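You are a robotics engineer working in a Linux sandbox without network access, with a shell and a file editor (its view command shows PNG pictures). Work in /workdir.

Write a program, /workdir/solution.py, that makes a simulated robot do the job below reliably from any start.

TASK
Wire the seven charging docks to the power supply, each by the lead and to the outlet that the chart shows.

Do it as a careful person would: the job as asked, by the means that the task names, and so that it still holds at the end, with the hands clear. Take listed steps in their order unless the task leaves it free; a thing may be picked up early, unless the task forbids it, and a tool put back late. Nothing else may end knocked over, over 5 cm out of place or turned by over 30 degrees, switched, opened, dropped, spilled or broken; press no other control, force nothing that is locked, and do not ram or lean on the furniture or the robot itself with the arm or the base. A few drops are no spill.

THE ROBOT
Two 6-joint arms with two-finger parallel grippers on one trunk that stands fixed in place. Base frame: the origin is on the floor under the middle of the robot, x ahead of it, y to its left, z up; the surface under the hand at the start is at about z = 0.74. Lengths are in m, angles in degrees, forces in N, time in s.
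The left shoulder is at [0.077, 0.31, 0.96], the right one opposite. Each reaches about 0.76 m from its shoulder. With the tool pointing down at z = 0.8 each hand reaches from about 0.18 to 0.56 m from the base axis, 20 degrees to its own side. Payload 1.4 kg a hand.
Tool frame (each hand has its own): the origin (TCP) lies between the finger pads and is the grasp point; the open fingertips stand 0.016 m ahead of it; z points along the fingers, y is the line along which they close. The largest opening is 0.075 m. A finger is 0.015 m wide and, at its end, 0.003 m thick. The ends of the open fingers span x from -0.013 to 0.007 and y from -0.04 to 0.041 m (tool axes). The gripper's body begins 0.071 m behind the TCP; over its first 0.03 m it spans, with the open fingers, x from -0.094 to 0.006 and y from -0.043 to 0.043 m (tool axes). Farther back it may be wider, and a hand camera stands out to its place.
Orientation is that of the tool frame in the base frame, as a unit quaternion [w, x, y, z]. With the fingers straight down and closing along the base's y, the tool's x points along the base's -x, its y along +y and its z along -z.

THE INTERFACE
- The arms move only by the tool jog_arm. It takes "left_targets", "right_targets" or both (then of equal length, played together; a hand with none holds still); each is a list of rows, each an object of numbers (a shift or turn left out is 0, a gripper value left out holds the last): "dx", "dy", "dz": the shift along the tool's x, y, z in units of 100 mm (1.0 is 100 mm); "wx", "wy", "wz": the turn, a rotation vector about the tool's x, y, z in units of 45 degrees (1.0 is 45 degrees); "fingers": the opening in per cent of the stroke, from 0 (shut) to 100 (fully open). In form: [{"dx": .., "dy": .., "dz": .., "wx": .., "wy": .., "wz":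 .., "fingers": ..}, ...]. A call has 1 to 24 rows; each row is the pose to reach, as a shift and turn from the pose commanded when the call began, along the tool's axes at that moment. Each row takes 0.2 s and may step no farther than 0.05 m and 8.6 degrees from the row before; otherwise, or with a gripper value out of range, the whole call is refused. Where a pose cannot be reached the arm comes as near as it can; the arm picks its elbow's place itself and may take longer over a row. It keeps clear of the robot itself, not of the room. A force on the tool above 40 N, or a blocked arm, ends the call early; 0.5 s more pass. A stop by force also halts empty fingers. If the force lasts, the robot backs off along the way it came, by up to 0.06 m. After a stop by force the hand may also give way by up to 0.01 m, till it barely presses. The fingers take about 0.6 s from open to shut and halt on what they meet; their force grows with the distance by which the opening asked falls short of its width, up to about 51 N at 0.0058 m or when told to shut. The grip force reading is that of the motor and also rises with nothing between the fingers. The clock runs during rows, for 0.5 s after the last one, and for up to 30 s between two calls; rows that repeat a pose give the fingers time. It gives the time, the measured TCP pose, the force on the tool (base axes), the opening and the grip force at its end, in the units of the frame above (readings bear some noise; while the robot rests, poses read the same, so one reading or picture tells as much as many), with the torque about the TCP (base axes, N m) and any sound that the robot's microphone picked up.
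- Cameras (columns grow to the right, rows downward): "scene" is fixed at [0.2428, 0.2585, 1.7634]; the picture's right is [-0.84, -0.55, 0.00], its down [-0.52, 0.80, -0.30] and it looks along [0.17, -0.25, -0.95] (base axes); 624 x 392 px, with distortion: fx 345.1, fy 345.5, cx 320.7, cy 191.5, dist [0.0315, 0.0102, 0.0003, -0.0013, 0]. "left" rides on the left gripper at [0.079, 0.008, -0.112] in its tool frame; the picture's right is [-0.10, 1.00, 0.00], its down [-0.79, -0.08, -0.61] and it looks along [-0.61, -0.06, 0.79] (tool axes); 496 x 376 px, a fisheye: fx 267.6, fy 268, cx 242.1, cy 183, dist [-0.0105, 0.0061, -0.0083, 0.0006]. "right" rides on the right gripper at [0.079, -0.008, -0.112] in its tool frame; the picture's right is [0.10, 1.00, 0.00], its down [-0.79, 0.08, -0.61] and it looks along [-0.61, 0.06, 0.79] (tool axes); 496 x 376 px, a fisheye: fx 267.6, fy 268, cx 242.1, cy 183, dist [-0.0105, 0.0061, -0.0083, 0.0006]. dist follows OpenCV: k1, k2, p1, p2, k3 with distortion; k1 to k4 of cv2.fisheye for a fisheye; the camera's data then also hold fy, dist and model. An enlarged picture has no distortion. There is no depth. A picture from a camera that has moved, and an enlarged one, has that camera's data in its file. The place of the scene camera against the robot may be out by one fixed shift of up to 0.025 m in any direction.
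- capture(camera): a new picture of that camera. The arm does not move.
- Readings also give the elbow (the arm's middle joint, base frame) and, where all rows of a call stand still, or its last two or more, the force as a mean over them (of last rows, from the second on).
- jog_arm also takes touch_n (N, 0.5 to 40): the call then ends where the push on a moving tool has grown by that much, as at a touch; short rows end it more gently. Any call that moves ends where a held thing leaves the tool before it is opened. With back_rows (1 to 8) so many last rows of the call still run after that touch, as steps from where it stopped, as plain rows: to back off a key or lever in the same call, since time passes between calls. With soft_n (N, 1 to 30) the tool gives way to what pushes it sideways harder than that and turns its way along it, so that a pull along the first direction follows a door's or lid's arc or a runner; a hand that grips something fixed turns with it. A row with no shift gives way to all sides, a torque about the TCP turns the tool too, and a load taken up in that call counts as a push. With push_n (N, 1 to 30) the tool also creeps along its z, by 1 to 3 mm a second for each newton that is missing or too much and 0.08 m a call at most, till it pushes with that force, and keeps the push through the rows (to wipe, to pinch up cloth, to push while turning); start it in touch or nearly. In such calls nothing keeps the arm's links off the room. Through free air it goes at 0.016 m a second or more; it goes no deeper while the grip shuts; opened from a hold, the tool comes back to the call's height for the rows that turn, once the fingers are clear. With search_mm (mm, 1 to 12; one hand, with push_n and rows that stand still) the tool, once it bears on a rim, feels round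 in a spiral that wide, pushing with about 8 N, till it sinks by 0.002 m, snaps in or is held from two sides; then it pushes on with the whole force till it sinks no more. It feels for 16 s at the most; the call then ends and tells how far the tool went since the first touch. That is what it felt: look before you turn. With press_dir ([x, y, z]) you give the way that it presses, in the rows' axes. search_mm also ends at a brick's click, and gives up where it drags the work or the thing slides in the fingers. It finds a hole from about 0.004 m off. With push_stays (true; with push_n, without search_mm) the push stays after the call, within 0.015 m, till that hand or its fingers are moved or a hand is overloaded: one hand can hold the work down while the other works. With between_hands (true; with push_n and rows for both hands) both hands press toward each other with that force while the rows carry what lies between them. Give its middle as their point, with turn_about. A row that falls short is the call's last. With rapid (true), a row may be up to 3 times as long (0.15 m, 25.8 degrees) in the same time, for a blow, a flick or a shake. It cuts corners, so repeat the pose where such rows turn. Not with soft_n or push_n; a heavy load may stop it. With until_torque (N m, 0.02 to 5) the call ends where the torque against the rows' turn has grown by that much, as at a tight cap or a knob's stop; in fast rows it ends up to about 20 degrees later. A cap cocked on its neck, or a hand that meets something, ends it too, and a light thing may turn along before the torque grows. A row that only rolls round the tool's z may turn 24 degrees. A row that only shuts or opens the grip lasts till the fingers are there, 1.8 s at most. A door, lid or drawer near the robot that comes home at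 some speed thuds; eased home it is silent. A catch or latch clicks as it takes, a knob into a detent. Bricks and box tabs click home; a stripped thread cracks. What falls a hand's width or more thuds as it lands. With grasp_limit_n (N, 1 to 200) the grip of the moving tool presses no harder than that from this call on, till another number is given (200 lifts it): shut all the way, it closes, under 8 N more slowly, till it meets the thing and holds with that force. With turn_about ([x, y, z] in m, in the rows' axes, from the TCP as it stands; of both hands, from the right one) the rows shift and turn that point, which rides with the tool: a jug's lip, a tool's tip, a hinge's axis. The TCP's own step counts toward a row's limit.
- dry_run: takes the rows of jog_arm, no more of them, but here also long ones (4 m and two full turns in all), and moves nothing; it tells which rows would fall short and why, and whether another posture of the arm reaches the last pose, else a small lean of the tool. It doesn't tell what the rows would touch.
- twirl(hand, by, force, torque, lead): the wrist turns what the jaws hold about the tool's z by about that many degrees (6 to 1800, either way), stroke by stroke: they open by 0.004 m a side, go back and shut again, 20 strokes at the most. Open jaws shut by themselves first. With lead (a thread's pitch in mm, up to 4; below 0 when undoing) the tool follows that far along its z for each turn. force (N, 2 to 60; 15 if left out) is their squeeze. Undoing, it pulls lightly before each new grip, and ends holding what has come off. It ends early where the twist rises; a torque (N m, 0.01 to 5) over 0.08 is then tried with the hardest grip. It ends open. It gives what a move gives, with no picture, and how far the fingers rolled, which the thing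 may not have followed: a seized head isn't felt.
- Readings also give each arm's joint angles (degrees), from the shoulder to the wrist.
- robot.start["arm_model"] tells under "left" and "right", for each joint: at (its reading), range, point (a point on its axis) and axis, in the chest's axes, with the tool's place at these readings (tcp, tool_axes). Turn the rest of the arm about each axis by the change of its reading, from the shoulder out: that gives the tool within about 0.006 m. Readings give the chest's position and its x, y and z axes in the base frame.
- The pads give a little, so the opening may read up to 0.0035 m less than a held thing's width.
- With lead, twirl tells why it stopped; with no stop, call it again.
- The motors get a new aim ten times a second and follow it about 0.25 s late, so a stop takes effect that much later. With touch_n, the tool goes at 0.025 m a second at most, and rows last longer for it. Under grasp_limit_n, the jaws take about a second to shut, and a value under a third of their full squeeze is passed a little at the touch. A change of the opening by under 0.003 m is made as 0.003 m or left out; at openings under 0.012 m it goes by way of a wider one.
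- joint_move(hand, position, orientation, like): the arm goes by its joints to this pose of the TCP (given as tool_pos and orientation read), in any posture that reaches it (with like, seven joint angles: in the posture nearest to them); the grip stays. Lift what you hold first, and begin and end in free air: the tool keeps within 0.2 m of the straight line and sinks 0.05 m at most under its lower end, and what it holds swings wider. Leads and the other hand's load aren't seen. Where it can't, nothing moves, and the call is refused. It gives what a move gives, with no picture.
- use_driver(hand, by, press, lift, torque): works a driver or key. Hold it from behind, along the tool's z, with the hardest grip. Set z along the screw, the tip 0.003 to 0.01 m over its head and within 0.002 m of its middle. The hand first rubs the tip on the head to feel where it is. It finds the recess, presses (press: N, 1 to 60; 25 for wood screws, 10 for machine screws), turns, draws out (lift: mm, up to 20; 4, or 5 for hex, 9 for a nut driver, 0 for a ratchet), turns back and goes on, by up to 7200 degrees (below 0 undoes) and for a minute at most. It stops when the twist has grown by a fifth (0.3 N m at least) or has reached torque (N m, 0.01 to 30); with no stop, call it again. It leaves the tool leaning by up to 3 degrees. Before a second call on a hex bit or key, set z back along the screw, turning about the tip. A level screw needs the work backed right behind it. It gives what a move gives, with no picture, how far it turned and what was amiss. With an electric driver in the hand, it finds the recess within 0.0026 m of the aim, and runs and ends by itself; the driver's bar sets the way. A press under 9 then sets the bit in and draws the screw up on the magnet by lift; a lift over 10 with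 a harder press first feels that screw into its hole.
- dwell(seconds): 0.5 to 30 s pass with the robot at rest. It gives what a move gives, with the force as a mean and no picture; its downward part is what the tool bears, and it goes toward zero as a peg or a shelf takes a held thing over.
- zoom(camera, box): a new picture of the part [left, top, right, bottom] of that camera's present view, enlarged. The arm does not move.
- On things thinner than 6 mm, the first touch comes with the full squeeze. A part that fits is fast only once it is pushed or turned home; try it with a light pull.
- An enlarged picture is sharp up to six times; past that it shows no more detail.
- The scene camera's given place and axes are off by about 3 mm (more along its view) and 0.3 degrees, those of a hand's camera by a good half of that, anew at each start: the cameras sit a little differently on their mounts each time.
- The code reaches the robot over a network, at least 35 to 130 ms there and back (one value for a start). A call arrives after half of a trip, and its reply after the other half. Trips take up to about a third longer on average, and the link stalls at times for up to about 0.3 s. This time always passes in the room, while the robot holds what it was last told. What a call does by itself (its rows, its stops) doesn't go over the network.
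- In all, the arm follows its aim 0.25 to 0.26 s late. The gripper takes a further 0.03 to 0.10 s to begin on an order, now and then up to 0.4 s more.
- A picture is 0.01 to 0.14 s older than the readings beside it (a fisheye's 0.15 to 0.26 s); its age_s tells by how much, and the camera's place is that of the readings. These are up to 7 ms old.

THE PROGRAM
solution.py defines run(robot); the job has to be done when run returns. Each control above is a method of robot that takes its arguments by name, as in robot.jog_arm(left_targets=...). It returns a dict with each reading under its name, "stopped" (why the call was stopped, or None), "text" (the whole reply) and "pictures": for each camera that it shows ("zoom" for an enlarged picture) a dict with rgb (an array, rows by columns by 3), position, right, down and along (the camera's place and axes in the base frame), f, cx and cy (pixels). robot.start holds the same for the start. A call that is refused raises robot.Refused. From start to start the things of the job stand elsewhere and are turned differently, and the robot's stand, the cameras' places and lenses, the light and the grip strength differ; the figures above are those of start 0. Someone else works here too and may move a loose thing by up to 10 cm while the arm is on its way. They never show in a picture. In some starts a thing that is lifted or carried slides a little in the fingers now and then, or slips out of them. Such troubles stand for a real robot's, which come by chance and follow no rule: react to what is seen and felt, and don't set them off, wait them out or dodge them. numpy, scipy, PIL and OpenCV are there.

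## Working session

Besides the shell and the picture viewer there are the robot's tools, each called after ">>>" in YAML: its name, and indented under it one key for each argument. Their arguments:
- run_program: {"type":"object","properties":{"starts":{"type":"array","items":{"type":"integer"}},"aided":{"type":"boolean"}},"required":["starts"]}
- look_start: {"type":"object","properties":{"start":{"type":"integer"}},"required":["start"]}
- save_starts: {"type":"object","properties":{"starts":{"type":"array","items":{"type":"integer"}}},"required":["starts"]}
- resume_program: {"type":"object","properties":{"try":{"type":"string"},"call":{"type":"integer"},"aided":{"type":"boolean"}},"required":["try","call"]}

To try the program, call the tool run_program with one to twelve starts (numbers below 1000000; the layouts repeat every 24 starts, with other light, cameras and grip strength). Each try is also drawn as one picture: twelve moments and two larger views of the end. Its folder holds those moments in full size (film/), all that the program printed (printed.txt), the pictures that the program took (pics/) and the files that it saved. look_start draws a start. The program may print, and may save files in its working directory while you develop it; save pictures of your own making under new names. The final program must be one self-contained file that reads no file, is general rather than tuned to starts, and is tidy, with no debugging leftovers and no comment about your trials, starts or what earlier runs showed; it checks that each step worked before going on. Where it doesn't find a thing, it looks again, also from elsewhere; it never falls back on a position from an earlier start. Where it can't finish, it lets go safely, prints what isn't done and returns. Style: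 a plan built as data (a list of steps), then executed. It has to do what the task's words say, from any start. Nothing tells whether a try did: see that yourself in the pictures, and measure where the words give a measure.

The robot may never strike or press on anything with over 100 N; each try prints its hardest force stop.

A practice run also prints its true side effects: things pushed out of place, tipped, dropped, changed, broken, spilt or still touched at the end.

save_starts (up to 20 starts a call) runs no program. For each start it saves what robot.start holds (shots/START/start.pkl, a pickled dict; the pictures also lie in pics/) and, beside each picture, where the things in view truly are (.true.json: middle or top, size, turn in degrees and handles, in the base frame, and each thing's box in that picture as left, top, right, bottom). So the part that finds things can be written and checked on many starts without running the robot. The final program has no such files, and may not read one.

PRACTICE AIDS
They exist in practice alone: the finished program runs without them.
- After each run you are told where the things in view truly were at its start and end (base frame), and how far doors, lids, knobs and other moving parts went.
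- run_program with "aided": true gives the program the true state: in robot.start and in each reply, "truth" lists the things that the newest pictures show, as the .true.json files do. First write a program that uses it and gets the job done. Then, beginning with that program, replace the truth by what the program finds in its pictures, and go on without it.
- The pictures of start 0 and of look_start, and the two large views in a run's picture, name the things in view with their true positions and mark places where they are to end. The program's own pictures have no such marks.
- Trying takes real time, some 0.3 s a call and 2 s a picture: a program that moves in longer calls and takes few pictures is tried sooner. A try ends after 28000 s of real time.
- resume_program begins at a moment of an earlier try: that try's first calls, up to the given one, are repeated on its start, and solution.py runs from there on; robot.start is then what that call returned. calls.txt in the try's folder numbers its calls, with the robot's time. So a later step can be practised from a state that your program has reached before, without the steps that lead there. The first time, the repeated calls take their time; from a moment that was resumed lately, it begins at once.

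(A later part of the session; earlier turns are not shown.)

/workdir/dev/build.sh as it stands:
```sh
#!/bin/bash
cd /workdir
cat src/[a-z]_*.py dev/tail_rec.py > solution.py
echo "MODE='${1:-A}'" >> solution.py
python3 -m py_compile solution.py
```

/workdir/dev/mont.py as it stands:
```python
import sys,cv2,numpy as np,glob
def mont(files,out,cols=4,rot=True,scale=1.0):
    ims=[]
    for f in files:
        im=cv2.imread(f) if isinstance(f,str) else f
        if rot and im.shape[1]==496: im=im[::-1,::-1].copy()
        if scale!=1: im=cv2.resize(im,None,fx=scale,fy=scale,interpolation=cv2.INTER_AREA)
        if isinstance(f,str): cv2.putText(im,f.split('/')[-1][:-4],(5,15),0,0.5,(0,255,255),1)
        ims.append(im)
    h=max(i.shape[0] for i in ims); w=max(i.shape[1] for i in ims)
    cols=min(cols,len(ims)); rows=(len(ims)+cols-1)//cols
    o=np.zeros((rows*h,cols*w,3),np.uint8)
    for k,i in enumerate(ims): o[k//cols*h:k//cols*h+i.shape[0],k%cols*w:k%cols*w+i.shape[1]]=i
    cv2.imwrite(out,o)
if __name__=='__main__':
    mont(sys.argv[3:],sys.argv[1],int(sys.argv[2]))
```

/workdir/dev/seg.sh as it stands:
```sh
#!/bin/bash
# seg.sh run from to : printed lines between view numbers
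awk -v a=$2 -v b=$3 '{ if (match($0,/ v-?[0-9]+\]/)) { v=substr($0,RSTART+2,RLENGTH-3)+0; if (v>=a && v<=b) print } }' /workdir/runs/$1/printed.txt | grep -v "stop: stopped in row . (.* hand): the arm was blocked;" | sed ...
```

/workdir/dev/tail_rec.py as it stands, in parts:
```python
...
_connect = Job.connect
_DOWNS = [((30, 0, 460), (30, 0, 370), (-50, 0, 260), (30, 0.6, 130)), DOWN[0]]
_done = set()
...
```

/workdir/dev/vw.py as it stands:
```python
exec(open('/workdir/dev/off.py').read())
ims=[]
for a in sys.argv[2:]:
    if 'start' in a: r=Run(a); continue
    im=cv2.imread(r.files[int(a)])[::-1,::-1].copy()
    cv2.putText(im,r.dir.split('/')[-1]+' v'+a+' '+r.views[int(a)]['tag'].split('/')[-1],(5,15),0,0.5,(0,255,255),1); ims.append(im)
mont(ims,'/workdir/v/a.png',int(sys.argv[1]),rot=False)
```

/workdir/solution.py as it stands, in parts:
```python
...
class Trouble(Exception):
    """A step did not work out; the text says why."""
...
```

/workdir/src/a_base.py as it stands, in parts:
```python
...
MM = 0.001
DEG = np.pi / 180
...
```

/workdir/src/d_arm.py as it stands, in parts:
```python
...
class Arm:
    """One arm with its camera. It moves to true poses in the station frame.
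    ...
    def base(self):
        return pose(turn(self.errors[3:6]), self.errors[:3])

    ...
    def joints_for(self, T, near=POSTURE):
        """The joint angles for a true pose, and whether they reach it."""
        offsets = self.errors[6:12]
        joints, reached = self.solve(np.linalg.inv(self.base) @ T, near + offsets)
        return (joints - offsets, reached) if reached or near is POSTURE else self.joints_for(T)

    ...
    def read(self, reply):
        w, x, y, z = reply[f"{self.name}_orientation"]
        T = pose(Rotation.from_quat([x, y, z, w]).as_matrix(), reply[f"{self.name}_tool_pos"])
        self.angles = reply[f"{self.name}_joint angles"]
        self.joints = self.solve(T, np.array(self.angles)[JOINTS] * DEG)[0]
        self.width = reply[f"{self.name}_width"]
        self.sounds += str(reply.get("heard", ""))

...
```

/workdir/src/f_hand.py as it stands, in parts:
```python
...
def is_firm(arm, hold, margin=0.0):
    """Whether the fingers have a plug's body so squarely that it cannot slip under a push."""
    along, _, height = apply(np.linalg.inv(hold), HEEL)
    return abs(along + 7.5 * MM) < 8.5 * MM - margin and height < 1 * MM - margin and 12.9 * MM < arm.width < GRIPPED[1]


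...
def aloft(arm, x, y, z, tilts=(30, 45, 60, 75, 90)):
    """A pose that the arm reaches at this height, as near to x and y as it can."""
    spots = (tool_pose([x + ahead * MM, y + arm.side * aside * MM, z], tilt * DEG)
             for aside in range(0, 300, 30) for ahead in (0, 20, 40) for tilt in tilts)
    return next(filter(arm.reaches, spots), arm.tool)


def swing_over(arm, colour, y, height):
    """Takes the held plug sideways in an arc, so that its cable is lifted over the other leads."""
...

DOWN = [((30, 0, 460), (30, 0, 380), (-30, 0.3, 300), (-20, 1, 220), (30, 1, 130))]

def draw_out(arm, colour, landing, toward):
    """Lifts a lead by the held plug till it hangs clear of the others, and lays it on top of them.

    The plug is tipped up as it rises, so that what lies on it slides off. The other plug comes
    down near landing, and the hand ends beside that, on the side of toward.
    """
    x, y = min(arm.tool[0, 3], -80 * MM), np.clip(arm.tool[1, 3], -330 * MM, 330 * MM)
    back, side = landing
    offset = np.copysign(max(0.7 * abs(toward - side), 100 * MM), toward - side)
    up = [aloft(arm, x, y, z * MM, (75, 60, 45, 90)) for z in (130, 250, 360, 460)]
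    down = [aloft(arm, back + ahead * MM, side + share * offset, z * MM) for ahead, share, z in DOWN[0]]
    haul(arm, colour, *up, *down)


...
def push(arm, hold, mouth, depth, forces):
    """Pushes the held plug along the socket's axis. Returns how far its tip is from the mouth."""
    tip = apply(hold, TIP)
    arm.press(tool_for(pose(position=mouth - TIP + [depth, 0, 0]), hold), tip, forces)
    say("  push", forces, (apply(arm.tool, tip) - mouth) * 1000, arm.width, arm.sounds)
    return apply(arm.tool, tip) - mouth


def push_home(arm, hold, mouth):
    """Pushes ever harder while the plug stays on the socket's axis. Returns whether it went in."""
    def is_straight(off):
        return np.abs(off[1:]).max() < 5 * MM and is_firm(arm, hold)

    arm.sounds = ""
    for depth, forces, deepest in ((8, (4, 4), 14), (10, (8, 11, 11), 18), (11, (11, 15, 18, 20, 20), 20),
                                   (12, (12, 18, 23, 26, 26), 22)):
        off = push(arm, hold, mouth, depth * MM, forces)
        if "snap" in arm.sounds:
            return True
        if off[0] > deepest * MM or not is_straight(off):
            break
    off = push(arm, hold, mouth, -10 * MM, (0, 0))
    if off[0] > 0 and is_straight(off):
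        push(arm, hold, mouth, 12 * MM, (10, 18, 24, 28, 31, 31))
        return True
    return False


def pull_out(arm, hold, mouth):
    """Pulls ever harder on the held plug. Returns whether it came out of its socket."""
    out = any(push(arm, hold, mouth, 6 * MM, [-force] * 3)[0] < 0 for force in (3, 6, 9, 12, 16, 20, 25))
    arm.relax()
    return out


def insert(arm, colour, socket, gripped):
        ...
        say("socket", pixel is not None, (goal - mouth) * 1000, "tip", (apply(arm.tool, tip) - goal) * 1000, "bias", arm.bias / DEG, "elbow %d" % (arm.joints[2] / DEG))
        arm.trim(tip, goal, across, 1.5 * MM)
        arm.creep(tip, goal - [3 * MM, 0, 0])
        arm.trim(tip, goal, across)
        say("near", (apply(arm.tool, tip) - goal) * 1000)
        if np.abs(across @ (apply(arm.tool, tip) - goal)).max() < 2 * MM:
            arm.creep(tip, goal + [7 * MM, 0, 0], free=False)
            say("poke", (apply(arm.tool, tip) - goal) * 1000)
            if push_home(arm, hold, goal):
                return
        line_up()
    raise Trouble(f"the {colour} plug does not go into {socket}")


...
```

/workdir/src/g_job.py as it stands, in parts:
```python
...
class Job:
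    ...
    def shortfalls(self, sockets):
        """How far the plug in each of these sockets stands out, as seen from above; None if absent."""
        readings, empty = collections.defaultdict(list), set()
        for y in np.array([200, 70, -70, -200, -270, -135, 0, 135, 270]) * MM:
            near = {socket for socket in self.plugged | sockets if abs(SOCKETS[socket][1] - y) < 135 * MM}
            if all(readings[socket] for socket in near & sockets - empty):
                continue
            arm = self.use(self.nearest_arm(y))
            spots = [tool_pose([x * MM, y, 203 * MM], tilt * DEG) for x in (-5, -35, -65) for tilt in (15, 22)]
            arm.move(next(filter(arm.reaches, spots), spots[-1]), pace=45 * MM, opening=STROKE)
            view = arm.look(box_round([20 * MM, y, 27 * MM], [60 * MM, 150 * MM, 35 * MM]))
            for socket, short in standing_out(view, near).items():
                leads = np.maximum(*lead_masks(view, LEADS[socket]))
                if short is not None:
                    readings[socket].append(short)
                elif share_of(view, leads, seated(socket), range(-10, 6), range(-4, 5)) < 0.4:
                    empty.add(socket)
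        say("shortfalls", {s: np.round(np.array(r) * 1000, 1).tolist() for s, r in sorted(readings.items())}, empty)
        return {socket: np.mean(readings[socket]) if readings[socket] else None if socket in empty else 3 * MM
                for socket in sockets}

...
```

View /workdir/v/a.png

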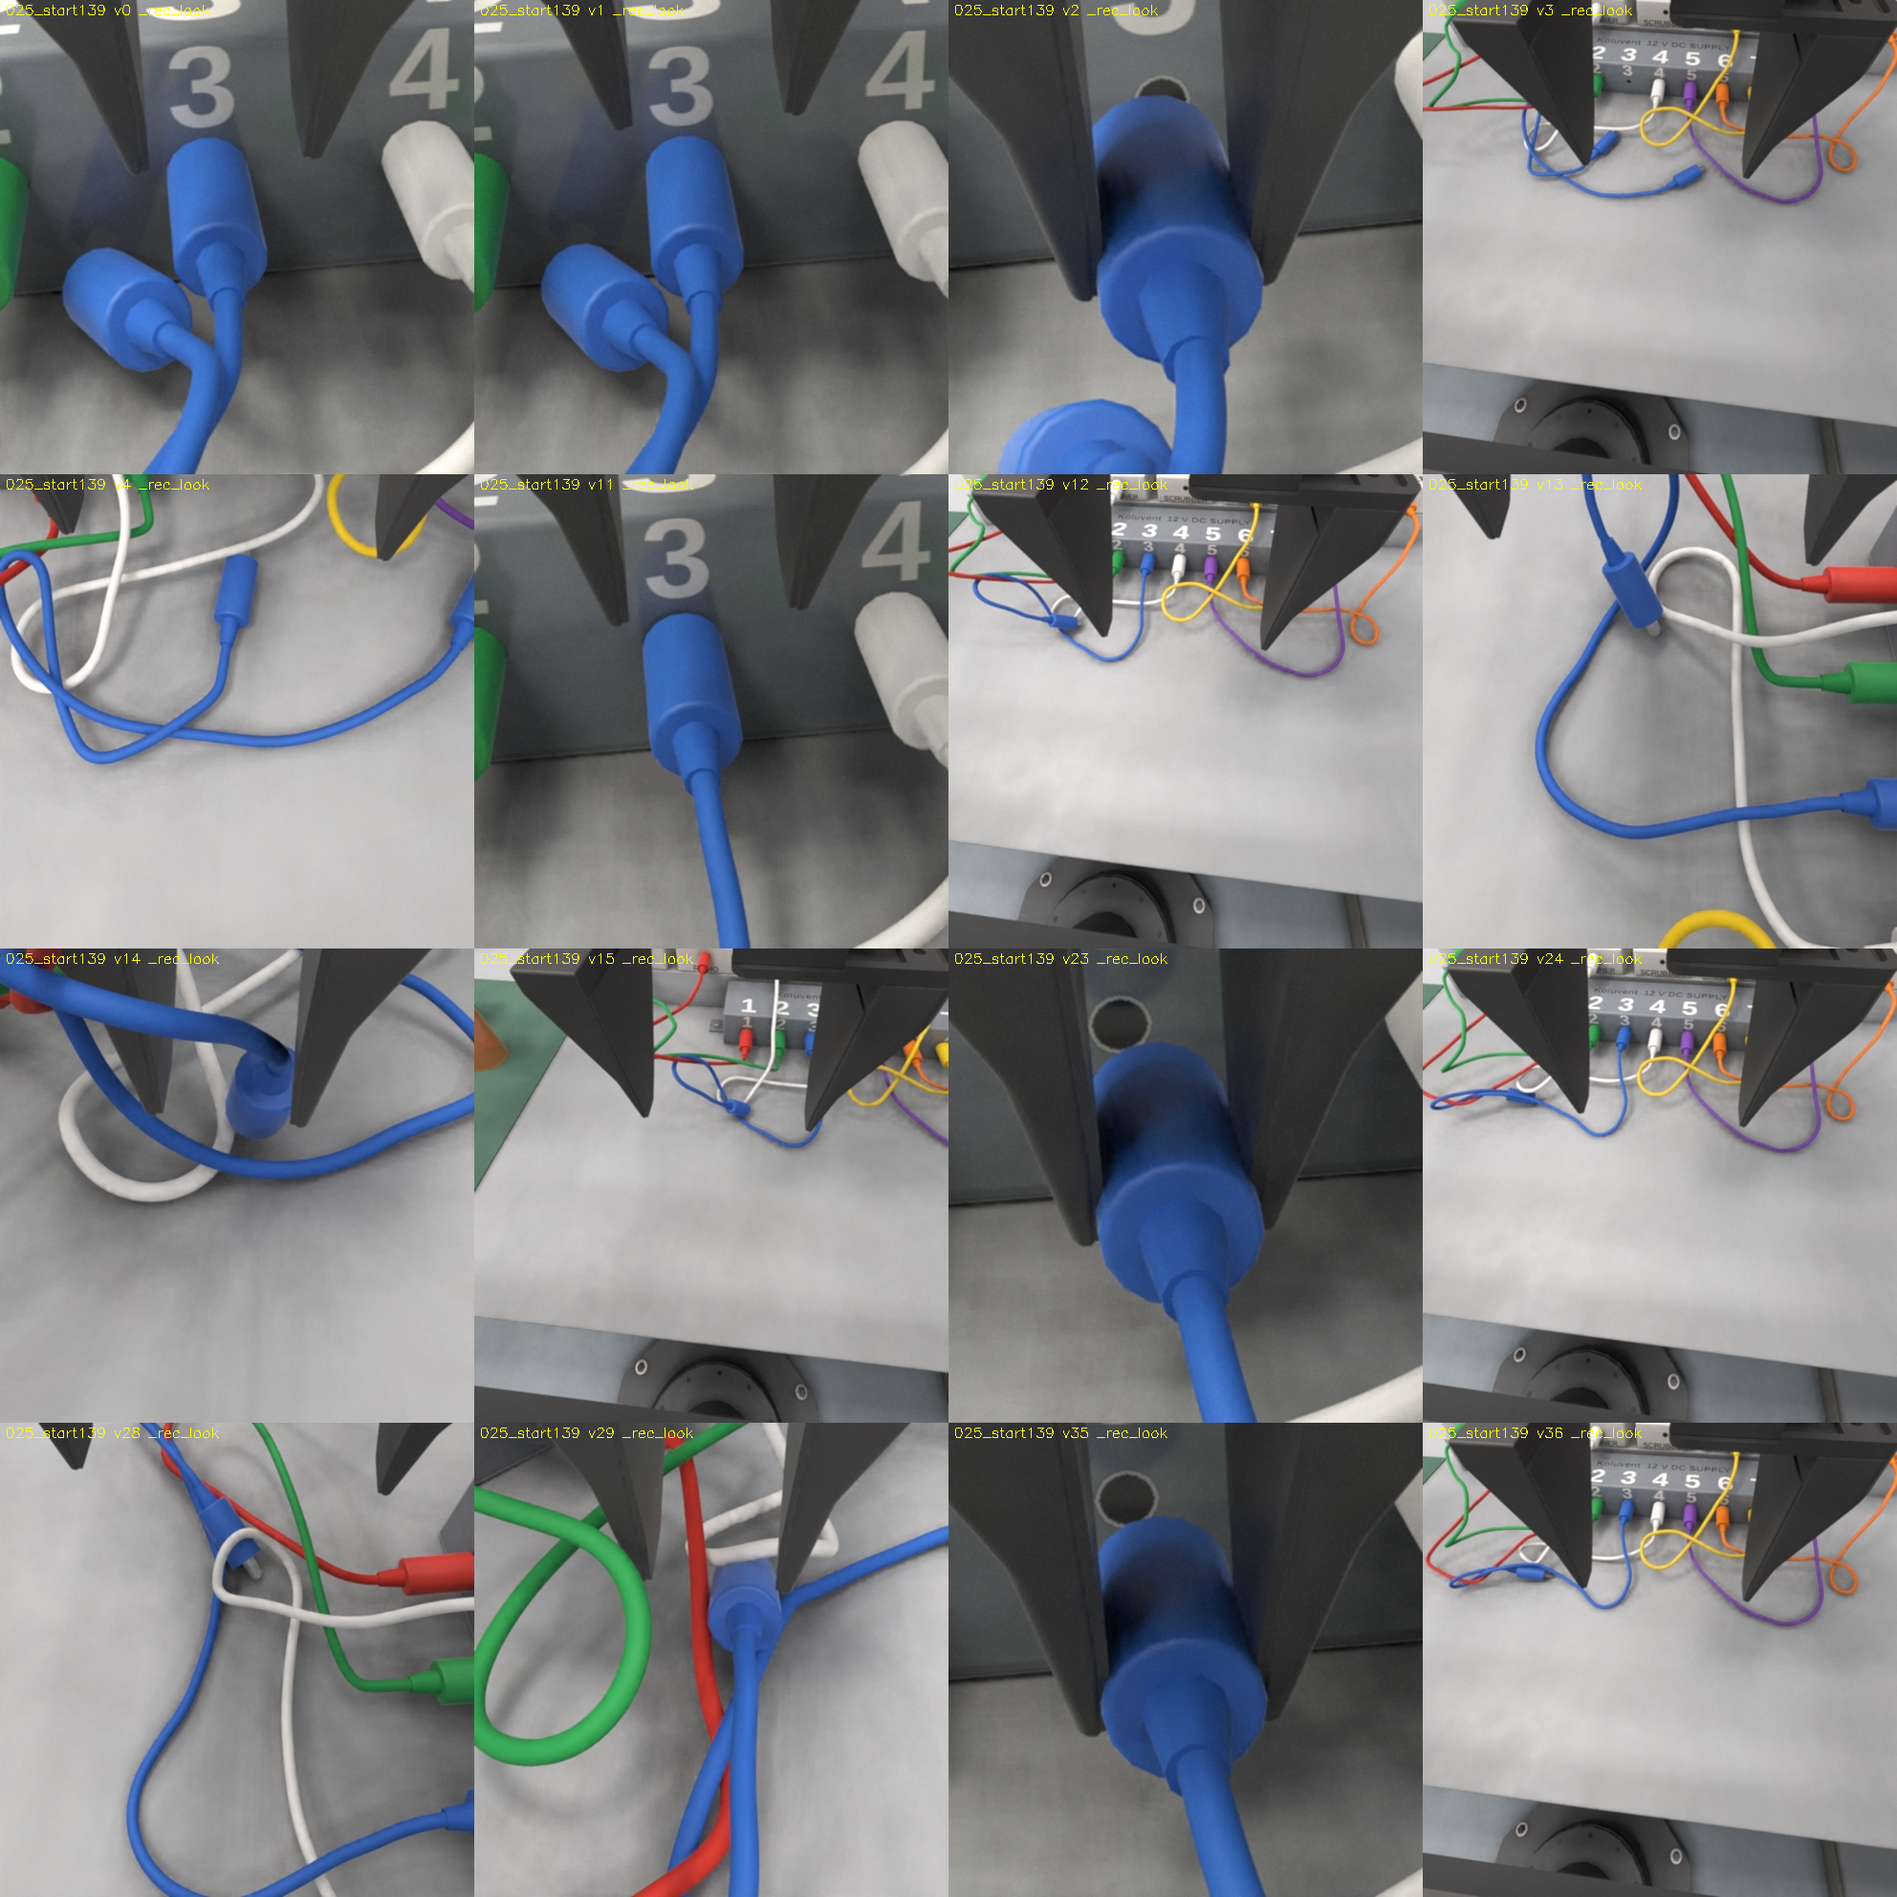

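```bash
cd /workdir; ls runs/025_start139 runs/025_start139/film; cat src/a_base.py | sed -n 1,60p; dev/seg.sh 025_start139 45 80 150 | grep -v "hover\|crossing\|push \[" | grep -v "haul.*strain 0" | head -90
```

```text
runs/025_start139:
calls.txt
film
film.png
log.pkl
pics
printed.txt
solution.py

runs/025_start139/film:
00_0s.png
01_52s.png
02_125s.png
03_196s.png
04_302s.png
05_462s.png
06_703s.png
07_866s.png
08_1066s.png
09_1312s.png
10_1800s.png
11_2024s.png
"""Wire seven charging docks to the power supply as the chart shows.

All geometry is in the station frame: its origin is the mouth of outlet 4, x points into the
sockets, y to the left and z up. The hand cameras place themselves in that frame by the sockets
and the print round them, so the errors of the arm's own readings drop out.
"""
import collections
import contextlib
import itertools

import cv2
import numpy as np
from scipy import ndimage
from scipy.optimize import least_squares
from scipy.spatial.transform import Rotation

MM = 0.001
DEG = np.pi / 180
UP = np.array([0, 0, 1.0])

# The docks from left to right, and the chart: outlet, lead, dock.
DOCKS = ("torch", "radio", "scanner", "scrubber", "mister", "battery", "pager")
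CHART = ((1, "red", "radio"), (2, "green", "torch"), (3, "blue", "scrubber"),
         (4, "white", "scanner"), (5, "purple", "battery"), (6, "orange", "pager"),
         (7, "yellow", "mister"))

# Sizes of the station.
TABLE = -25 * MM
DOCK_FACE, DOCK_LEVEL = 75 * MM, 55 * MM
SOCKETS = {f"outlet {k + 1}": np.array([0, (3 - k) * 40 * MM, 0]) for k in range(7)}
SOCKETS.update({f"{name} dock": np.array([DOCK_FACE, (3 - k) * 90 * MM, DOCK_LEVEL])
                for k, name in enumerate(DOCKS)})
HOLES = np.array(list(SOCKETS.values()))
BENCH = (-415 * MM, 410 * MM, 100 * MM)  # the wall on the right; the side and top of the things on the left


def on_station(spots, margin=0.0):
    """Whether spots of the table lie under or behind the supply or the docks' riser."""
    x, y = spots[..., 0] + margin, np.abs(spots[..., 1]) - margin
    return ((x > 0) & (y < 150 * MM)) | (x > 70 * MM)


class Trouble(Exception):
    """A step did not work out; the text says why."""


# ---------------------------------------------------------------------------------- geometry

def pose(rotation=np.eye(3), position=(0, 0, 0)):
    T = np.eye(4)
    T[:3, :3], T[:3, 3] = rotation, position
    return T


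def turn(vector):
    return cv2.Rodrigues(np.asarray(vector, float))[0]


def turn_vector(rotation):
    return Rotation.from_matrix(rotation).as_rotvec()
[c330 v45] shortfalls {'battery dock': [1.8, 0.0], 'mister dock': [1.6, 0.2], 'outlet 1': [1.7, 1.8], 'outlet 2': [-0.2, 0.0], 'outlet 3': [-0.2, 0.2]
[c330 v45] ===== wire ('blue', 'outlet 3', 'scrubber dock')
[c330 v45] start over outlet 3
[c341 v47] down 2.3 [ 4.3 -3.36 2.31]
[c342 v47] grip 0.0132
[c349 v48] held (7.0 0.5 -13.3 h-0.1 p1.7) 0.84 heel [-4.26 -0.47 -3.43] expected [-4.52 0. -3.94] w 0.0132
[c359 v48] haul (-105.1 -3.5 421.2 h-0.3 p52.8) strain 1.0 0.0132
[c373 v50] held (7.2 0.4 -13.5 h-0.1 p1.9) 0.84 heel [-4.52 -0.42 -3.18] expected [-4.26 -0.47 -3.43] w 0.0132
[c373 v50] socket True [0. 1.48 0.62] tip [-12.66 -1.12 0.44] bias [-0.1 0.28 -0.73 0.34 -0. -0.01] elbow 61
[c379 v50] near [-8.66 2.74 -1.11]
[c381 v51] held (7.2 0.4 -13.5 h-0.1 p1.8) 0.84 heel [-4.49 -0.41 -3.2 ] expected [-4.26 -0.47 -3.43] w 0.0132
[c381 v51] socket True [ 0. 1.42 -0.73] tip [-13.33 -0.62 -1.67] bias [-0.05 -0.01 -0.32 -0.14 0.2 -0.06] elbow 60
[c390 v51] near [-9.65 0.75 -0.2 ]
[c391 v51] poke [ 3.72 -0.15 0.4 ]
[c392 v51] push (4, 4) [6.25 0.17 1.89] 0.0132 
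[c393 v51] push (8, 11, 11) [11.67 0.94 2.63] 0.0132 
[c394 v51] push (11, 15, 18, 20, 20) [15.19 0.15 2.77] 0.0132 snap
[c398 v51] ===== connect ('scrubber dock',)
[c402 v52] survey right -30 blue(-104.3 142.3 -17.7 h-104.1 p-0.2)
[c404 v53] choice tug left 0.43 (-108.7 143.8 -16.3 h-72.5 p-3.0) 1 place (-127.7 205.1 -22.7 h-65.8 p0.0) hold (5.7 0.0 -9.4 h0.0 p27.0)
[c405 v53] tug blue (-140.0 170.0 -17.5 h-30.0 p0.0)
[c408 v54] cable -1.5 0.62
[c416 v54] down 9.1 [ 1.56 -1.52 8.8 ]
[c417 v54] grip 0.0
[c417 v54] TROUBLE the fingers do not have the blue cable alone
[c421 v54] ===== wire ('blue', 'outlet 3', 'scrubber dock')
[c421 v54] ===== connect ('scrubber dock',)
[c424 v55] survey right 142 blue(-104.4 158.1 -17.5 h-68.6 p-1.0)
[c426 v56] choice tug right 0.57 (-90.3 138.8 -18.7 h-33.9 p-9.0) 1 place (-121.5 183.2 -22.7 h105.1 p0.0) hold (5.7 0.0 -9.4 h0.0 p27.0)
[c426 v56] tug blue (-155.0 180.0 -17.5 h90.0 p0.0)
[c430 v57] cable 3.0 0.81
[c435 v57] down 7.8 [ 1.33 -0.94 7.23]
[c436 v57] grip 0.0043
[c436 v57] TROUBLE the fingers do not have the blue cable alone
[c440 v57] ===== wire ('blue', 'outlet 3', 'scrubber dock')
[c440 v57] start over outlet 3
[c450 v59] down 0.0 [-0.22 -0.2 0. ]
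[c451 v59] grip 0.0134
[c458 v60] held (11.6 0.4 -10.7 h-0.4 p1.3) 0.88 heel [-8.96 -0.42 -5.9 ] expected [-8.61 0. -5.97] w 0.0134
[c464 v60] haul (-64.6 41.2 355.7 h-1.1 p44.6) strain 1.0 0.0134
[c466 v60] haul (-65.3 42.8 464.3 h1.3 p59.8) strain 1.6 0.0134
[c482 v62] held (11.6 0.4 -10.7 h-0.1 p1.4) 0.84 heel [-8.97 -0.42 -5.89] expected [-8.96 -0.42 -5.9 ] w 0.0134
[c482 v62] socket True [ 0. 1.53 -0.02] tip [-12.18 -2.22 0.66] bias [ 0.02 0.03 -0.1 -0.07 0.23 -0.02] elbow 61
[c486 v62] near [-4.8 0.3 -0.19]
[c487 v62] poke [ 4.84 -0.05 0.13]
[c488 v62] push (4, 4) [6.98 0.31 1.57] 0.0134 
[c489 v62] push (8, 11, 11) [10.98 1.15 2.15] 0.0134 
[c490 v62] push (11, 15, 18, 20, 20) [20.68 2.79 3.49] 0.0134 snap
[c494 v62] ===== connect ('scrubber dock',)
[c497 v63] survey right -30 blue(-166.1 -18.9 -19.0 h-72.2 p-3.1)
[c499 v64] choice insert right 0.00 (-169.0 -22.1 -20.1 h-71.5 p-5.9) 1 place (-169.0 -22.1 -20.1 h-71.5 p-5.9) hold (11.0 0.0 -11.0 h0.0 p0.0)
[c504 v65] down 1.6 [1.51 2.24 1.58]
[c505 v65] grip 0.0134
[c507 v66] held (13.3 0.1 -11.9 h-0.6 p-1.9) 0.87 heel [-10.28 -0.24 -5.33] expected [-10.08 0. -4.72] w 0.0134
[c507 v66] fit True draped False
[c515 v68] held (12.8 0.1 -11.6 h-0.5 p-2.0) 0.84 heel [-9.79 -0.21 -5.58] expected [-10.27 -0.19 -5.34] w 0.0134
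[c515 v68] socket True [ 0. -0.68 -0.09] tip [-12.45 2.41 1.03] bias [-0.14 0.01 -0.32 -0.1 -0.28 -0.15] elbow 92
[c519 v68] near [-4.25 0.41 0.35]
[c520 v68] poke [ 6.98 -0.77 -1.52]
[c521 v68] push (4, 4) [ 7.64 -0.42 1.01] 0.0134 
[c522 v68] push (8, 11, 11) [13.1 -1.59 2.29] 0.0134 
[c523 v68] push (11, 15, 18, 20, 20) [20.7 -3.08 4.19] 0.0134 snap
[c537 v72] shortfalls {'battery dock': [0.7, 0.1], 'mister dock': [1.0, 0.2], 'outlet 1': [2.2, 2.5], 'outlet 2': [-0.0, 0.2], 'outlet 3': [-0.1, 0.1]
[c537 v72] ===== reseat ('outlet 1', np.float64(0.0023390938977170747))
[c547 v74] down 0.8 [ 0.77 -0.99 0.84]
[c548 v74] grip 0.0132
[c549 v74] push (4, 4) [11.5 1.06 0.88] 0.0132 
[c550 v74] push (8, 11, 11) [13.96 1.66 1.78] 0.0132 
[c551 v74] push (11, 15, 18, 20, 20) [14.26 1.39 1.28] 0.0132 
[c553 v74] push (12, 18, 23, 26, 26) [14.57 1.5 1.84] 0.0132 
[c555 v74] push (0, 0) [ 9.43 -2.27 1.2 ] 0.0132 
[c556 v74] stop: stopped in row 10 (left hand): the arm was blocked; the commanded pose is now the measured one
[c556 v74] push (10, 18, 24, 28, 31, 31) [16.4 2.24 3.24] 0.0132 
[c560 v74] ===== reseat ('radio dock', np.float64(0.0010119861718008646))
[c569 v76] down -0.6 [-0.26 -0.68 -0.59]
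[c570 v76] grip 0.0134
[c571 v76] push (4, 4) [12.89 1.02 0.92] 0.0134 
[c572 v76] push (8, 11, 11) [12.8 1.06 0.42] 0.0134 
[c574 v76] push (11, 15, 18, 20, 20) [13.72 1.18 0.59] 0.0134 
[c576 v76] push (12, 18, 23, 26, 26) [15.38 1.67 1.89] 0.0134 
[c578 v76] push (0, 0) [ 9.63 -2.26 0.66] 0.0134 
[c579 v76] stop: stopped in row 10 (left hand): the force on the tool passed its limit at 40 N (the readings are from after the stop); the commanded p
[c579 v76] push (10, 18, 24, 28, 31, 31) [14.33 1.92 1.42] 0.0134 
[c583 v76] ===== reseat ('scanner dock', np.float64(0.0009271288028719141))
[c595 v78] down 0.2 [0.35 0.88 0.25]
[c596 v78] grip 0.0134
[c597 v78] push (4, 4) [12.27 -0.74 2.46] 0.0134 
[c598 v78] push (8, 11, 11) [14.17 -2.38 3.09] 0.0134 
[c599 v78] push (11, 15, 18, 20, 20) [12.69 -0.95 2.61] 0.0134 
[c601 v78] push (12, 18, 23, 26, 26) [12.59 -1.11 2.3 ] 0.0134 
```

```bash
cd /workdir; python3 dev/vw.py 3 025_start139 24 36 52 55 56 63; cp v/a.png v/b.png; grep -n "LENGTH" src/*.py | head -3; grep "v60\] \|v48\] " runs/025_start139/printed.txt | grep haul | cut -c1-100
```

```text
src/c_plugs.py:7:LENGTH = 415 * MM  # of a lead, between the middles of its plugs
src/g_job.py:160:        bight = [(LENGTH - back, frame @ pose(turn(UP * np.pi))) for anchor in self.anchors(colour)
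src/g_job.py:185:            slack = all(distance(tool_for(spot, grip.hold), seated(anchor)) + grip.back < LENGTH - 75 * MM
[c350 v48]   haul (-59.8 42.0 72.8 h-0.1 p21.7) strain 0.4 0.0132
[c351 v48]   haul (-64.9 41.4 131.3 h0.2 p44.9) strain 0.6 0.0132
[c352 v48]   haul (-62.2 43.3 192.1 h0.1 p45.2) strain 0.4 0.0132
[c353 v48]   haul (-65.6 39.6 249.6 h-0.0 p44.9) strain 0.4 0.0132
[c354 v48]   haul (-63.8 41.9 306.9 h0.1 p45.0) strain 0.5 0.0132
[c355 v48]   haul (-65.6 40.3 356.2 h-0.9 p44.7) strain 0.4 0.0132
[c356 v48]   haul (-64.3 42.5 411.0 h-0.4 p52.3) strain 0.9 0.0132
[c357 v48]   haul (-65.0 43.3 463.0 h-0.0 p59.9) strain 0.8 0.0132
[c358 v48]   haul (-104.6 0.4 456.4 h-0.8 p59.6) strain 0.7 0.0132
[c359 v48]   haul (-105.1 -3.5 421.2 h-0.3 p52.8) strain 1.0 0.0132
[c360 v48]   haul (-104.3 -0.8 383.9 h0.8 p45.2) strain 0.1 0.0132
[c361 v48]   haul (-134.3 -0.7 337.2 h-0.2 p37.7) strain 0.6 0.0132
[c362 v48]   haul (-165.8 2.4 294.9 h-0.2 p29.8) strain 0.4 0.0132
[c363 v48]   haul (-161.5 34.8 255.0 h0.5 p15.1) strain 0.3 0.0132
[c364 v48]   haul (-158.9 68.9 209.5 h-0.1 p-0.0) strain 0.0 0.0132
[c365 v48]   haul (-133.9 68.0 165.4 h-0.1 p0.2) strain 0.3 0.0132
[c366 v48]   haul (-110.8 71.4 115.6 h0.1 p-0.5) strain 0.1 0.0132
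[c367 v48]   haul (-80.4 53.8 102.8 h0.1 p-0.7) strain 0.2 0.0132
[c368 v48]   haul (-52.2 39.3 84.0 h0.1 p-1.6) strain 0.2 0.0132
[c369 v48]   haul (-53.0 37.3 43.9 h-0.0 p-1.6) strain 0.2 0.0132
[c370 v48]   haul (-50.8 40.3 2.4 h0.3 p-1.6) strain 0.3 0.0132
[c459 v60]   haul (-59.7 42.0 72.9 h0.0 p21.7) strain 0.6 0.0134
[c460 v60]   haul (-65.3 43.3 130.6 h-0.1 p44.9) strain 0.9 0.0134
[c461 v60]   haul (-63.3 43.0 191.3 h0.1 p45.1) strain 0.5 0.0134
[c462 v60]   haul (-64.8 41.7 249.9 h0.0 p45.2) strain 0.3 0.0134
[c463 v60]   haul (-64.3 44.0 305.1 h0.1 p45.0) strain 0.3 0.0134
[c464 v60]   haul (-64.6 41.2 355.7 h-1.1 p44.6) strain 1.0 0.0134
[c465 v60]   haul (-64.6 43.0 413.6 h-0.7 p52.5) strain 0.6 0.0134
[c466 v60]   haul (-65.3 42.8 464.3 h1.3 p59.8) strain 1.6 0.0134
[c467 v60]   haul (-104.8 -0.1 458.6 h-2.3 p59.8) strain 0.8 0.0134
[c468 v60]   haul (-105.9 -3.3 420.4 h0.0 p52.9) strain 0.8 0.0134
[c469 v60]   haul (-103.9 -0.5 381.8 h0.6 p45.0) strain 0.6 0.0134
[c470 v60]   haul (-132.3 -0.2 333.8 h-0.3 p37.3) strain 0.4 0.0134
[c471 v60]   haul (-165.6 1.3 295.5 h0.1 p30.2) strain 0.4 0.0134
[c472 v60]   haul (-163.0 37.9 255.2 h0.4 p15.0) strain 0.9 0.0134
[c473 v60]   haul (-157.6 66.3 206.4 h-0.1 p0.0) strain 0.7 0.0134
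[c474 v60]   haul (-132.2 66.3 166.3 h-0.2 p0.4) strain 0.6 0.0134
[c475 v60]   haul (-108.7 68.2 120.3 h0.0 p0.2) strain 0.3 0.0134
[c476 v60]   haul (-84.6 55.0 101.7 h0.2 p-0.6) strain 0.2 0.0134
[c477 v60]   haul (-56.7 39.1 81.8 h0.3 p-1.4) strain 0.2 0.0134
[c478 v60]   haul (-58.3 38.0 41.7 h0.2 p-1.1) strain 0.5 0.0134
[c479 v60]   haul (-55.6 40.9 -0.4 h0.6 p-1.3) strain 0.5 0.0134
```

View /workdir/v/b.png

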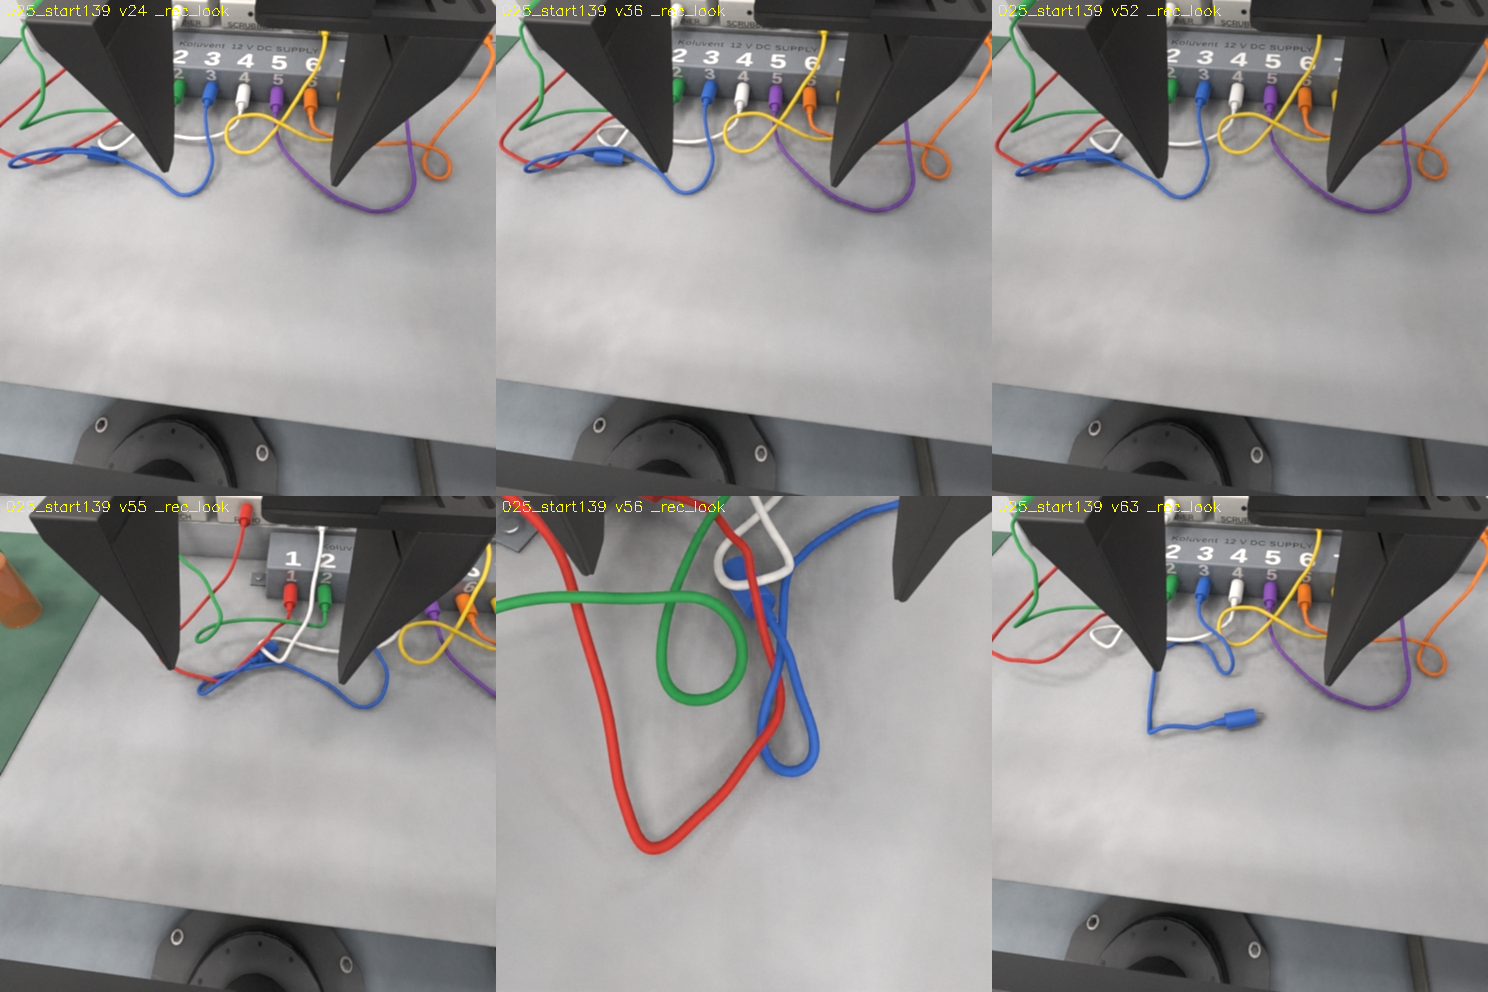

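```bash
cd /workdir; cat dev/off.py; cat dev/mkresume.py; ls shots | head -50; grep -l aloft dev/t*.py
```

```text
"""offline helpers: load the src modules and recorded views"""
import glob,pickle,sys,os
import numpy as np,cv2
np.set_printoptions(suppress=True,precision=2,linewidth=190)
for f in sorted(glob.glob('/workdir/src/[a-z]_*.py')): exec(compile(open(f).read(),f,'exec'))
sys.path.insert(0,'/workdir/dev')
from mont import mont
SC=np.r_[[1000]*3,[57.3]*3]
class Run:
    def __init__(s,name):
        s.dir=(glob.glob(f'/workdir/runs/{name}')+glob.glob(f'/workdir/runs/{name}_*'))[0]
        s.log=pickle.load(open(s.dir+'/log.pkl','rb'))
        s.files=sorted(glob.glob(s.dir+'/pics/*zoom.png'),key=lambda f:int(os.path.basename(f).split('_')[0]))
        s.views=s.log['views']; s.calls=s.log['calls']
        z=np.cumsum([c[0]=='zoom' for c in s.calls]); s.files=[s.files[z[d['n']-1]-1] for d in s.views]
    def view(s,k,placed=False):
        d=s.views[k]
        v=View(dict(rgb=cv2.imread(s.files[k])[:,:,::-1],f=d['focal'],cx=d['centre'][0],cy=d['centre'][1]),d['camera' if placed else 'camera0'].copy())
        v.tool=d['tool']; return v
def draw(v,plugs=(),pts=(),up=1):
    im=np.ascontiguousarray(v.rgb[:,:,::-1]).astype(np.uint8)
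    for p in plugs:
        o,_=outline(v,p)
        for x,y in v.project(apply(p,o)): cv2.circle(im,(int(x*16),int(y*16)),12,(255,0,255),-1,cv2.LINE_AA,4)
        x,y=v.project(apply(p,TIP)); cv2.circle(im,(int(x*16),int(y*16)),30,(0,255,255),1,cv2.LINE_AA,4)
    for x,y in pts: cv2.circle(im,(int(x*16),int(y*16)),20,(0,0,255),-1,cv2.LINE_AA,4)
    return im
import json
def station_origin(start):
    t=json.load(open(glob.glob(f'/workdir/shots/{start%24}/pics/*scene*.true.json')[0]))['things']
    return t
def truth_of(r,k,y0):
    rep=r.calls[r.views[k]['n']-1][2]; T=rep.get('truth',[]); T=T.get('things',[]) if isinstance(T,dict) else T
    return [(t['name'].split()[0],np.array(t['centre'])-[0.4955,y0,0.7645],t.get('yaw'),t.get('tilt')) for t in T if t['name'].endswith(' plug')]
"""mkresume.py RUN CALL [socket...]: saves the arms' calibration and the plugged sockets for a resumed try"""
exec(open('/workdir/dev/off.py').read())
import re
r=Run(sys.argv[1]); call=int(sys.argv[2]); n0=int(r.dir.split('start')[1])
start=dict(pickle.load(open('/workdir/shots/%d/start.pkl'%n0,'rb')))
class R: pass
R.start=start
arms={}
for hand in ('left','right'):
    a=Arm(R,hand)
    for k,v in enumerate(r.views):
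        if v['hand']!=hand or v['n']>call or not ('calibrate' in v['tag'] or v['tag'].split('/')[1]=='insert'): continue
        n=v['n']-2
        while hand+'_tool_pos' not in r.calls[n][2]: n-=1
        a.read(r.calls[n][2]); w=r.view(k); w.camera=a.camera; take_bearings(a,w)
    arms[hand]=(a.errors,a.sightings); print(hand,len(a.sightings))
plugged=set();cur=None
for l in open(r.dir+'/printed.txt'):
    m=re.match(r"\[c(\d+) ",l)
    if m and int(m.group(1))>call: break
    m=re.search(r"connect \('(.*)',",l)
    if m: cur=m.group(1)
    if 'snap' in l and 'push' in l: plugged.add(cur)
t=[c[2]['time_s'] for c in r.calls[:call] if 'time_s' in c[2]][-1]
print(t,sorted(set(SOCKETS)-plugged))
pickle.dump(dict(start=start,arms=arms,plugged=plugged,time=t),open('/workdir/dev/resume_%d_%d.pkl'%(n0,call),'wb'))
0
1
10
11
12
13
133
139
14
15
16
17
18
19
2
20
21
22
23
3
4
5
56
6
7
8
9
dev/t65.py
```

```bash
cd /workdir; cat > dev/t66.py <<'E'
exec(open('/workdir/dev/off.py').read())
def say(*a): pass
def show(p): return "(%.0f %.0f %.0f)"%tuple(p[:3,3]*1000)
for f in sorted(glob.glob('/workdir/dev/resume_*.pkl')):
    d=pickle.load(open(f,'rb'))
    class R: start=d['start']
    for name in ('left','right'):
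        a=Arm(R,name); a.errors=d['arms'][name][0]
        print(f[-15:],name,a.base[:3,3]*1000)
        for z in (460,520,560,600):
            out=[]
            for x,y in ((-80,0),(-80,150),(-80,300),(-150,0),(-150,150),(-150,300),(-120,-100),(-200,100)):
                T=aloft(a,x*MM,a.side*y*MM,z*MM,(75,60,45,90))
                j,_=a.joints_for(T)
                tilt=np.degrees(np.arctan2(T[0,2],-T[2,2]))
                out.append(show(T)+'t%d e%d'%(round(tilt),j[2]/DEG))
            print(z,*out)
E
python3 dev/t66.py
```

```text
ume_133_633.pkl left [-467.22   67.   -767.32]
460 (-80 0 460)t90 e75 (-80 150 460)t75 e80 (-80 300 460)t60 e71 (-150 0 460)t90 e82 (-150 150 460)t75 e83 (-150 300 460)t45 e52 (-120 -40 460)t90 e67 (-200 100 460)t75 e69
520 (-80 0 520)t90 e52 (-80 150 520)t75 e53 (-80 300 520)t75 e73 (-150 0 520)t90 e61 (-150 150 520)t75 e57 (-150 300 520)t60 e46 (-120 -10 520)t90 e54 (-200 100 520)t90 e85
560 (-80 60 560)t90 e52 (-80 150 560)t90 e71 (-80 300 560)t75 e53 (-150 30 560)t90 e51 (-150 150 560)t90 e77 (-130 300 560)t75 e57 (-120 50 560)t90 e54 (-200 100 560)t90 e70
600 (-80 150 600)t90 e51 (-80 150 600)t90 e51 (-80 300 600)t90 e67 (-150 90 600)t90 e45 (-150 150 600)t90 e58 (-110 480 600)t90 e67 (-120 110 600)t90 e47 (-200 100 600)t90 e50
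ume_133_633.pkl right [-496.56   69.43 -763.88]
460 (-80 0 460)t75 e77 (-80 -150 460)t60 e68 (-80 -300 460)t60 e69 (-150 0 460)t75 e83 (-130 -150 460)t60 e75 (-130 -300 460)t60 e76 (-120 100 460)t75 e56 (-180 -100 460)t60 e75
520 (-80 0 520)t75 e49 (-80 -150 520)t75 e71 (-80 -300 520)t75 e72 (-150 0 520)t75 e57 (-150 -150 520)t60 e46 (-150 -300 520)t60 e46 (-120 100 520)t90 e68 (-180 -130 520)t60 e46
560 (-80 0 560)t90 e68 (-80 -150 560)t75 e50 (-80 -300 560)t75 e51 (-150 0 560)t90 e75 (-150 -150 560)t75 e59 (-150 -300 560)t75 e59 (-120 100 560)t90 e49 (-200 -100 560)t75 e55
600 (-80 0 600)t90 e46 (-80 -150 600)t90 e66 (-80 -300 600)t90 e66 (-150 0 600)t90 e57 (-110 -150 600)t90 e69 (-110 -300 600)t90 e69 (-120 10 600)t90 e51 (-154 -122 211)t4 e88
ume_139_667.pkl left [-482.12  115.32 -763.17]
460 (-80 0 460)t90 e58 (-80 150 460)t75 e70 (-80 300 460)t60 e67 (-150 0 460)t90 e67 (-150 150 460)t75 e75 (-150 300 460)t60 e74 (-120 -10 460)t90 e60 (-200 100 460)t75 e58
520 (-80 60 520)t90 e56 (-80 150 520)t90 e78 (-80 300 520)t75 e70 (-150 30 520)t90 e55 (-150 150 520)t75 e45 (-110 300 520)t75 e73 (-120 20 520)t90 e46 (-200 100 520)t90 e78
560 (-80 90 560)t90 e45 (-80 150 560)t90 e62 (-80 300 560)t75 e48 (-150 60 560)t90 e45 (-150 150 560)t90 e70 (-150 300 560)t75 e55 (-120 80 560)t90 e48 (-200 100 560)t90 e62
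600 (-80 180 600)t90 e47 (-80 180 600)t90 e47 (-80 300 600)t90 e64 (-150 150 600)t90 e50 (-150 150 600)t90 e50 (-110 300 600)t90 e68 (-120 170 600)t90 e51 (-200 130 600)t90 e48
ume_139_667.pkl right [-478.17  121.76 -765.67]
460 (-80 0 460)t75 e85 (-80 -150 460)t60 e72 (-80 -300 460)t60 e66 (-150 0 460)t60 e64 (-150 -150 460)t45 e54 (-150 -300 460)t60 e74 (-120 100 460)t75 e70 (-160 -130 460)t45 e55
520 (-80 0 520)t75 e61 (-80 -150 520)t75 e74 (-80 -300 520)t75 e69 (-150 0 520)t75 e66 (-150 -150 520)t60 e49 (-110 -300 520)t75 e72 (-120 100 520)t90 e79 (-180 -100 520)t60 e47
560 (-80 0 560)t90 e75 (-80 -150 560)t75 e54 (-80 -300 560)t75 e47 (-130 0 560)t90 e80 (-130 -150 560)t75 e59 (-150 -300 560)t75 e54 (-120 100 560)t90 e63 (-160 -100 560)t75 e58
600 (-80 0 600)t90 e57 (-80 -150 600)t90 e68 (-80 -300 600)t90 e64 (-150 0 600)t90 e64 (-110 -300 600)t90 e67 (-110 -300 600)t90 e67 (-120 70 600)t90 e49 (-160 -340 600)t90 e67
```

```bash
cd /workdir; cp -r src src_old25; python3 - <<'E'
import re
p='src/f_hand.py'; s=open(p).read()
s=s.replace('''    return next(filter(arm.reaches, spots), arm.tool)


def swing_over''','''    for spot in filter(arm.reaches, spots):
        return spot
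    raise Trouble(f"the {arm.name} arm does not reach that high")


def swing_over''')
s=s.replace("DOWN = [((30, 0, 460), (30, 0, 380),","DOWN = [((30, 0, 560), (30, 0, 460), (30, 0, 380),")
s=s.replace("for z in (130, 250, 360, 460)]","for z in (130, 250, 360, 460, 560)]")
old=s[s.index("def push_home"):s.index("def pull_out")]
new='''def is_straight(arm, hold, off):
    """Whether a firmly held plug, with its tip this far from a mouth, is on the socket's axis."""
    return np.abs(off[1:]).max() < 5 * MM and is_firm(arm, hold)


def push_home(arm, hold, mouth):
    """Pushes ever harder while the plug stays on the socket's axis. Returns whether it snapped in."""
    arm.sounds = ""
    for depth, forces, deepest in ((8, (4, 4), 14), (10, (8, 11, 11), 18), (11, (11, 15, 18, 20, 20), 20),
                                   (12, (12, 18, 23, 26, 26), 22)):
        off = push(arm, hold, mouth, depth * MM, forces)
        if "snap" in arm.sounds or off[0] > deepest * MM or not is_straight(arm, hold, off):
            break
    return "snap" in arm.sounds


def push_if_caught(arm, hold, mouth):
    """Draws back lightly, and pushes hardest if the socket holds the plug. Returns whether it does."""
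    off = push(arm, hold, mouth, -10 * MM, (0, 0))
    caught = off[0] > 0 and is_straight(arm, hold, off)
    if caught:
        push(arm, hold, mouth, 12 * MM, (10, 18, 24, 28, 30))
    return caught


'''
s=s.replace(old,new)
s=s.replace("            if push_home(arm, hold, goal):","            if push_home(arm, hold, goal) or push_if_caught(arm, hold, goal):")
open(p,'w').write(s)
p='src/g_job.py'; s=open(p).read()
s=s.replace("np.mean(readings[socket]) if readings[socket]","min(readings[socket]) if readings[socket]")
open(p,'w').write(s)
p='dev/tail_rec.py'; s=open(p).read()
s=s.replace("_DOWNS = [((30, 0, 460),","_DOWNS = [((30, 0, 560), (30, 0, 460),")
open(p,'w').write(s)
E
dev/build.sh X; tail -3 solution.py
```

```text
    return _connect(self, socket)
Job.connect = _exp_connect
MODE='X'
```

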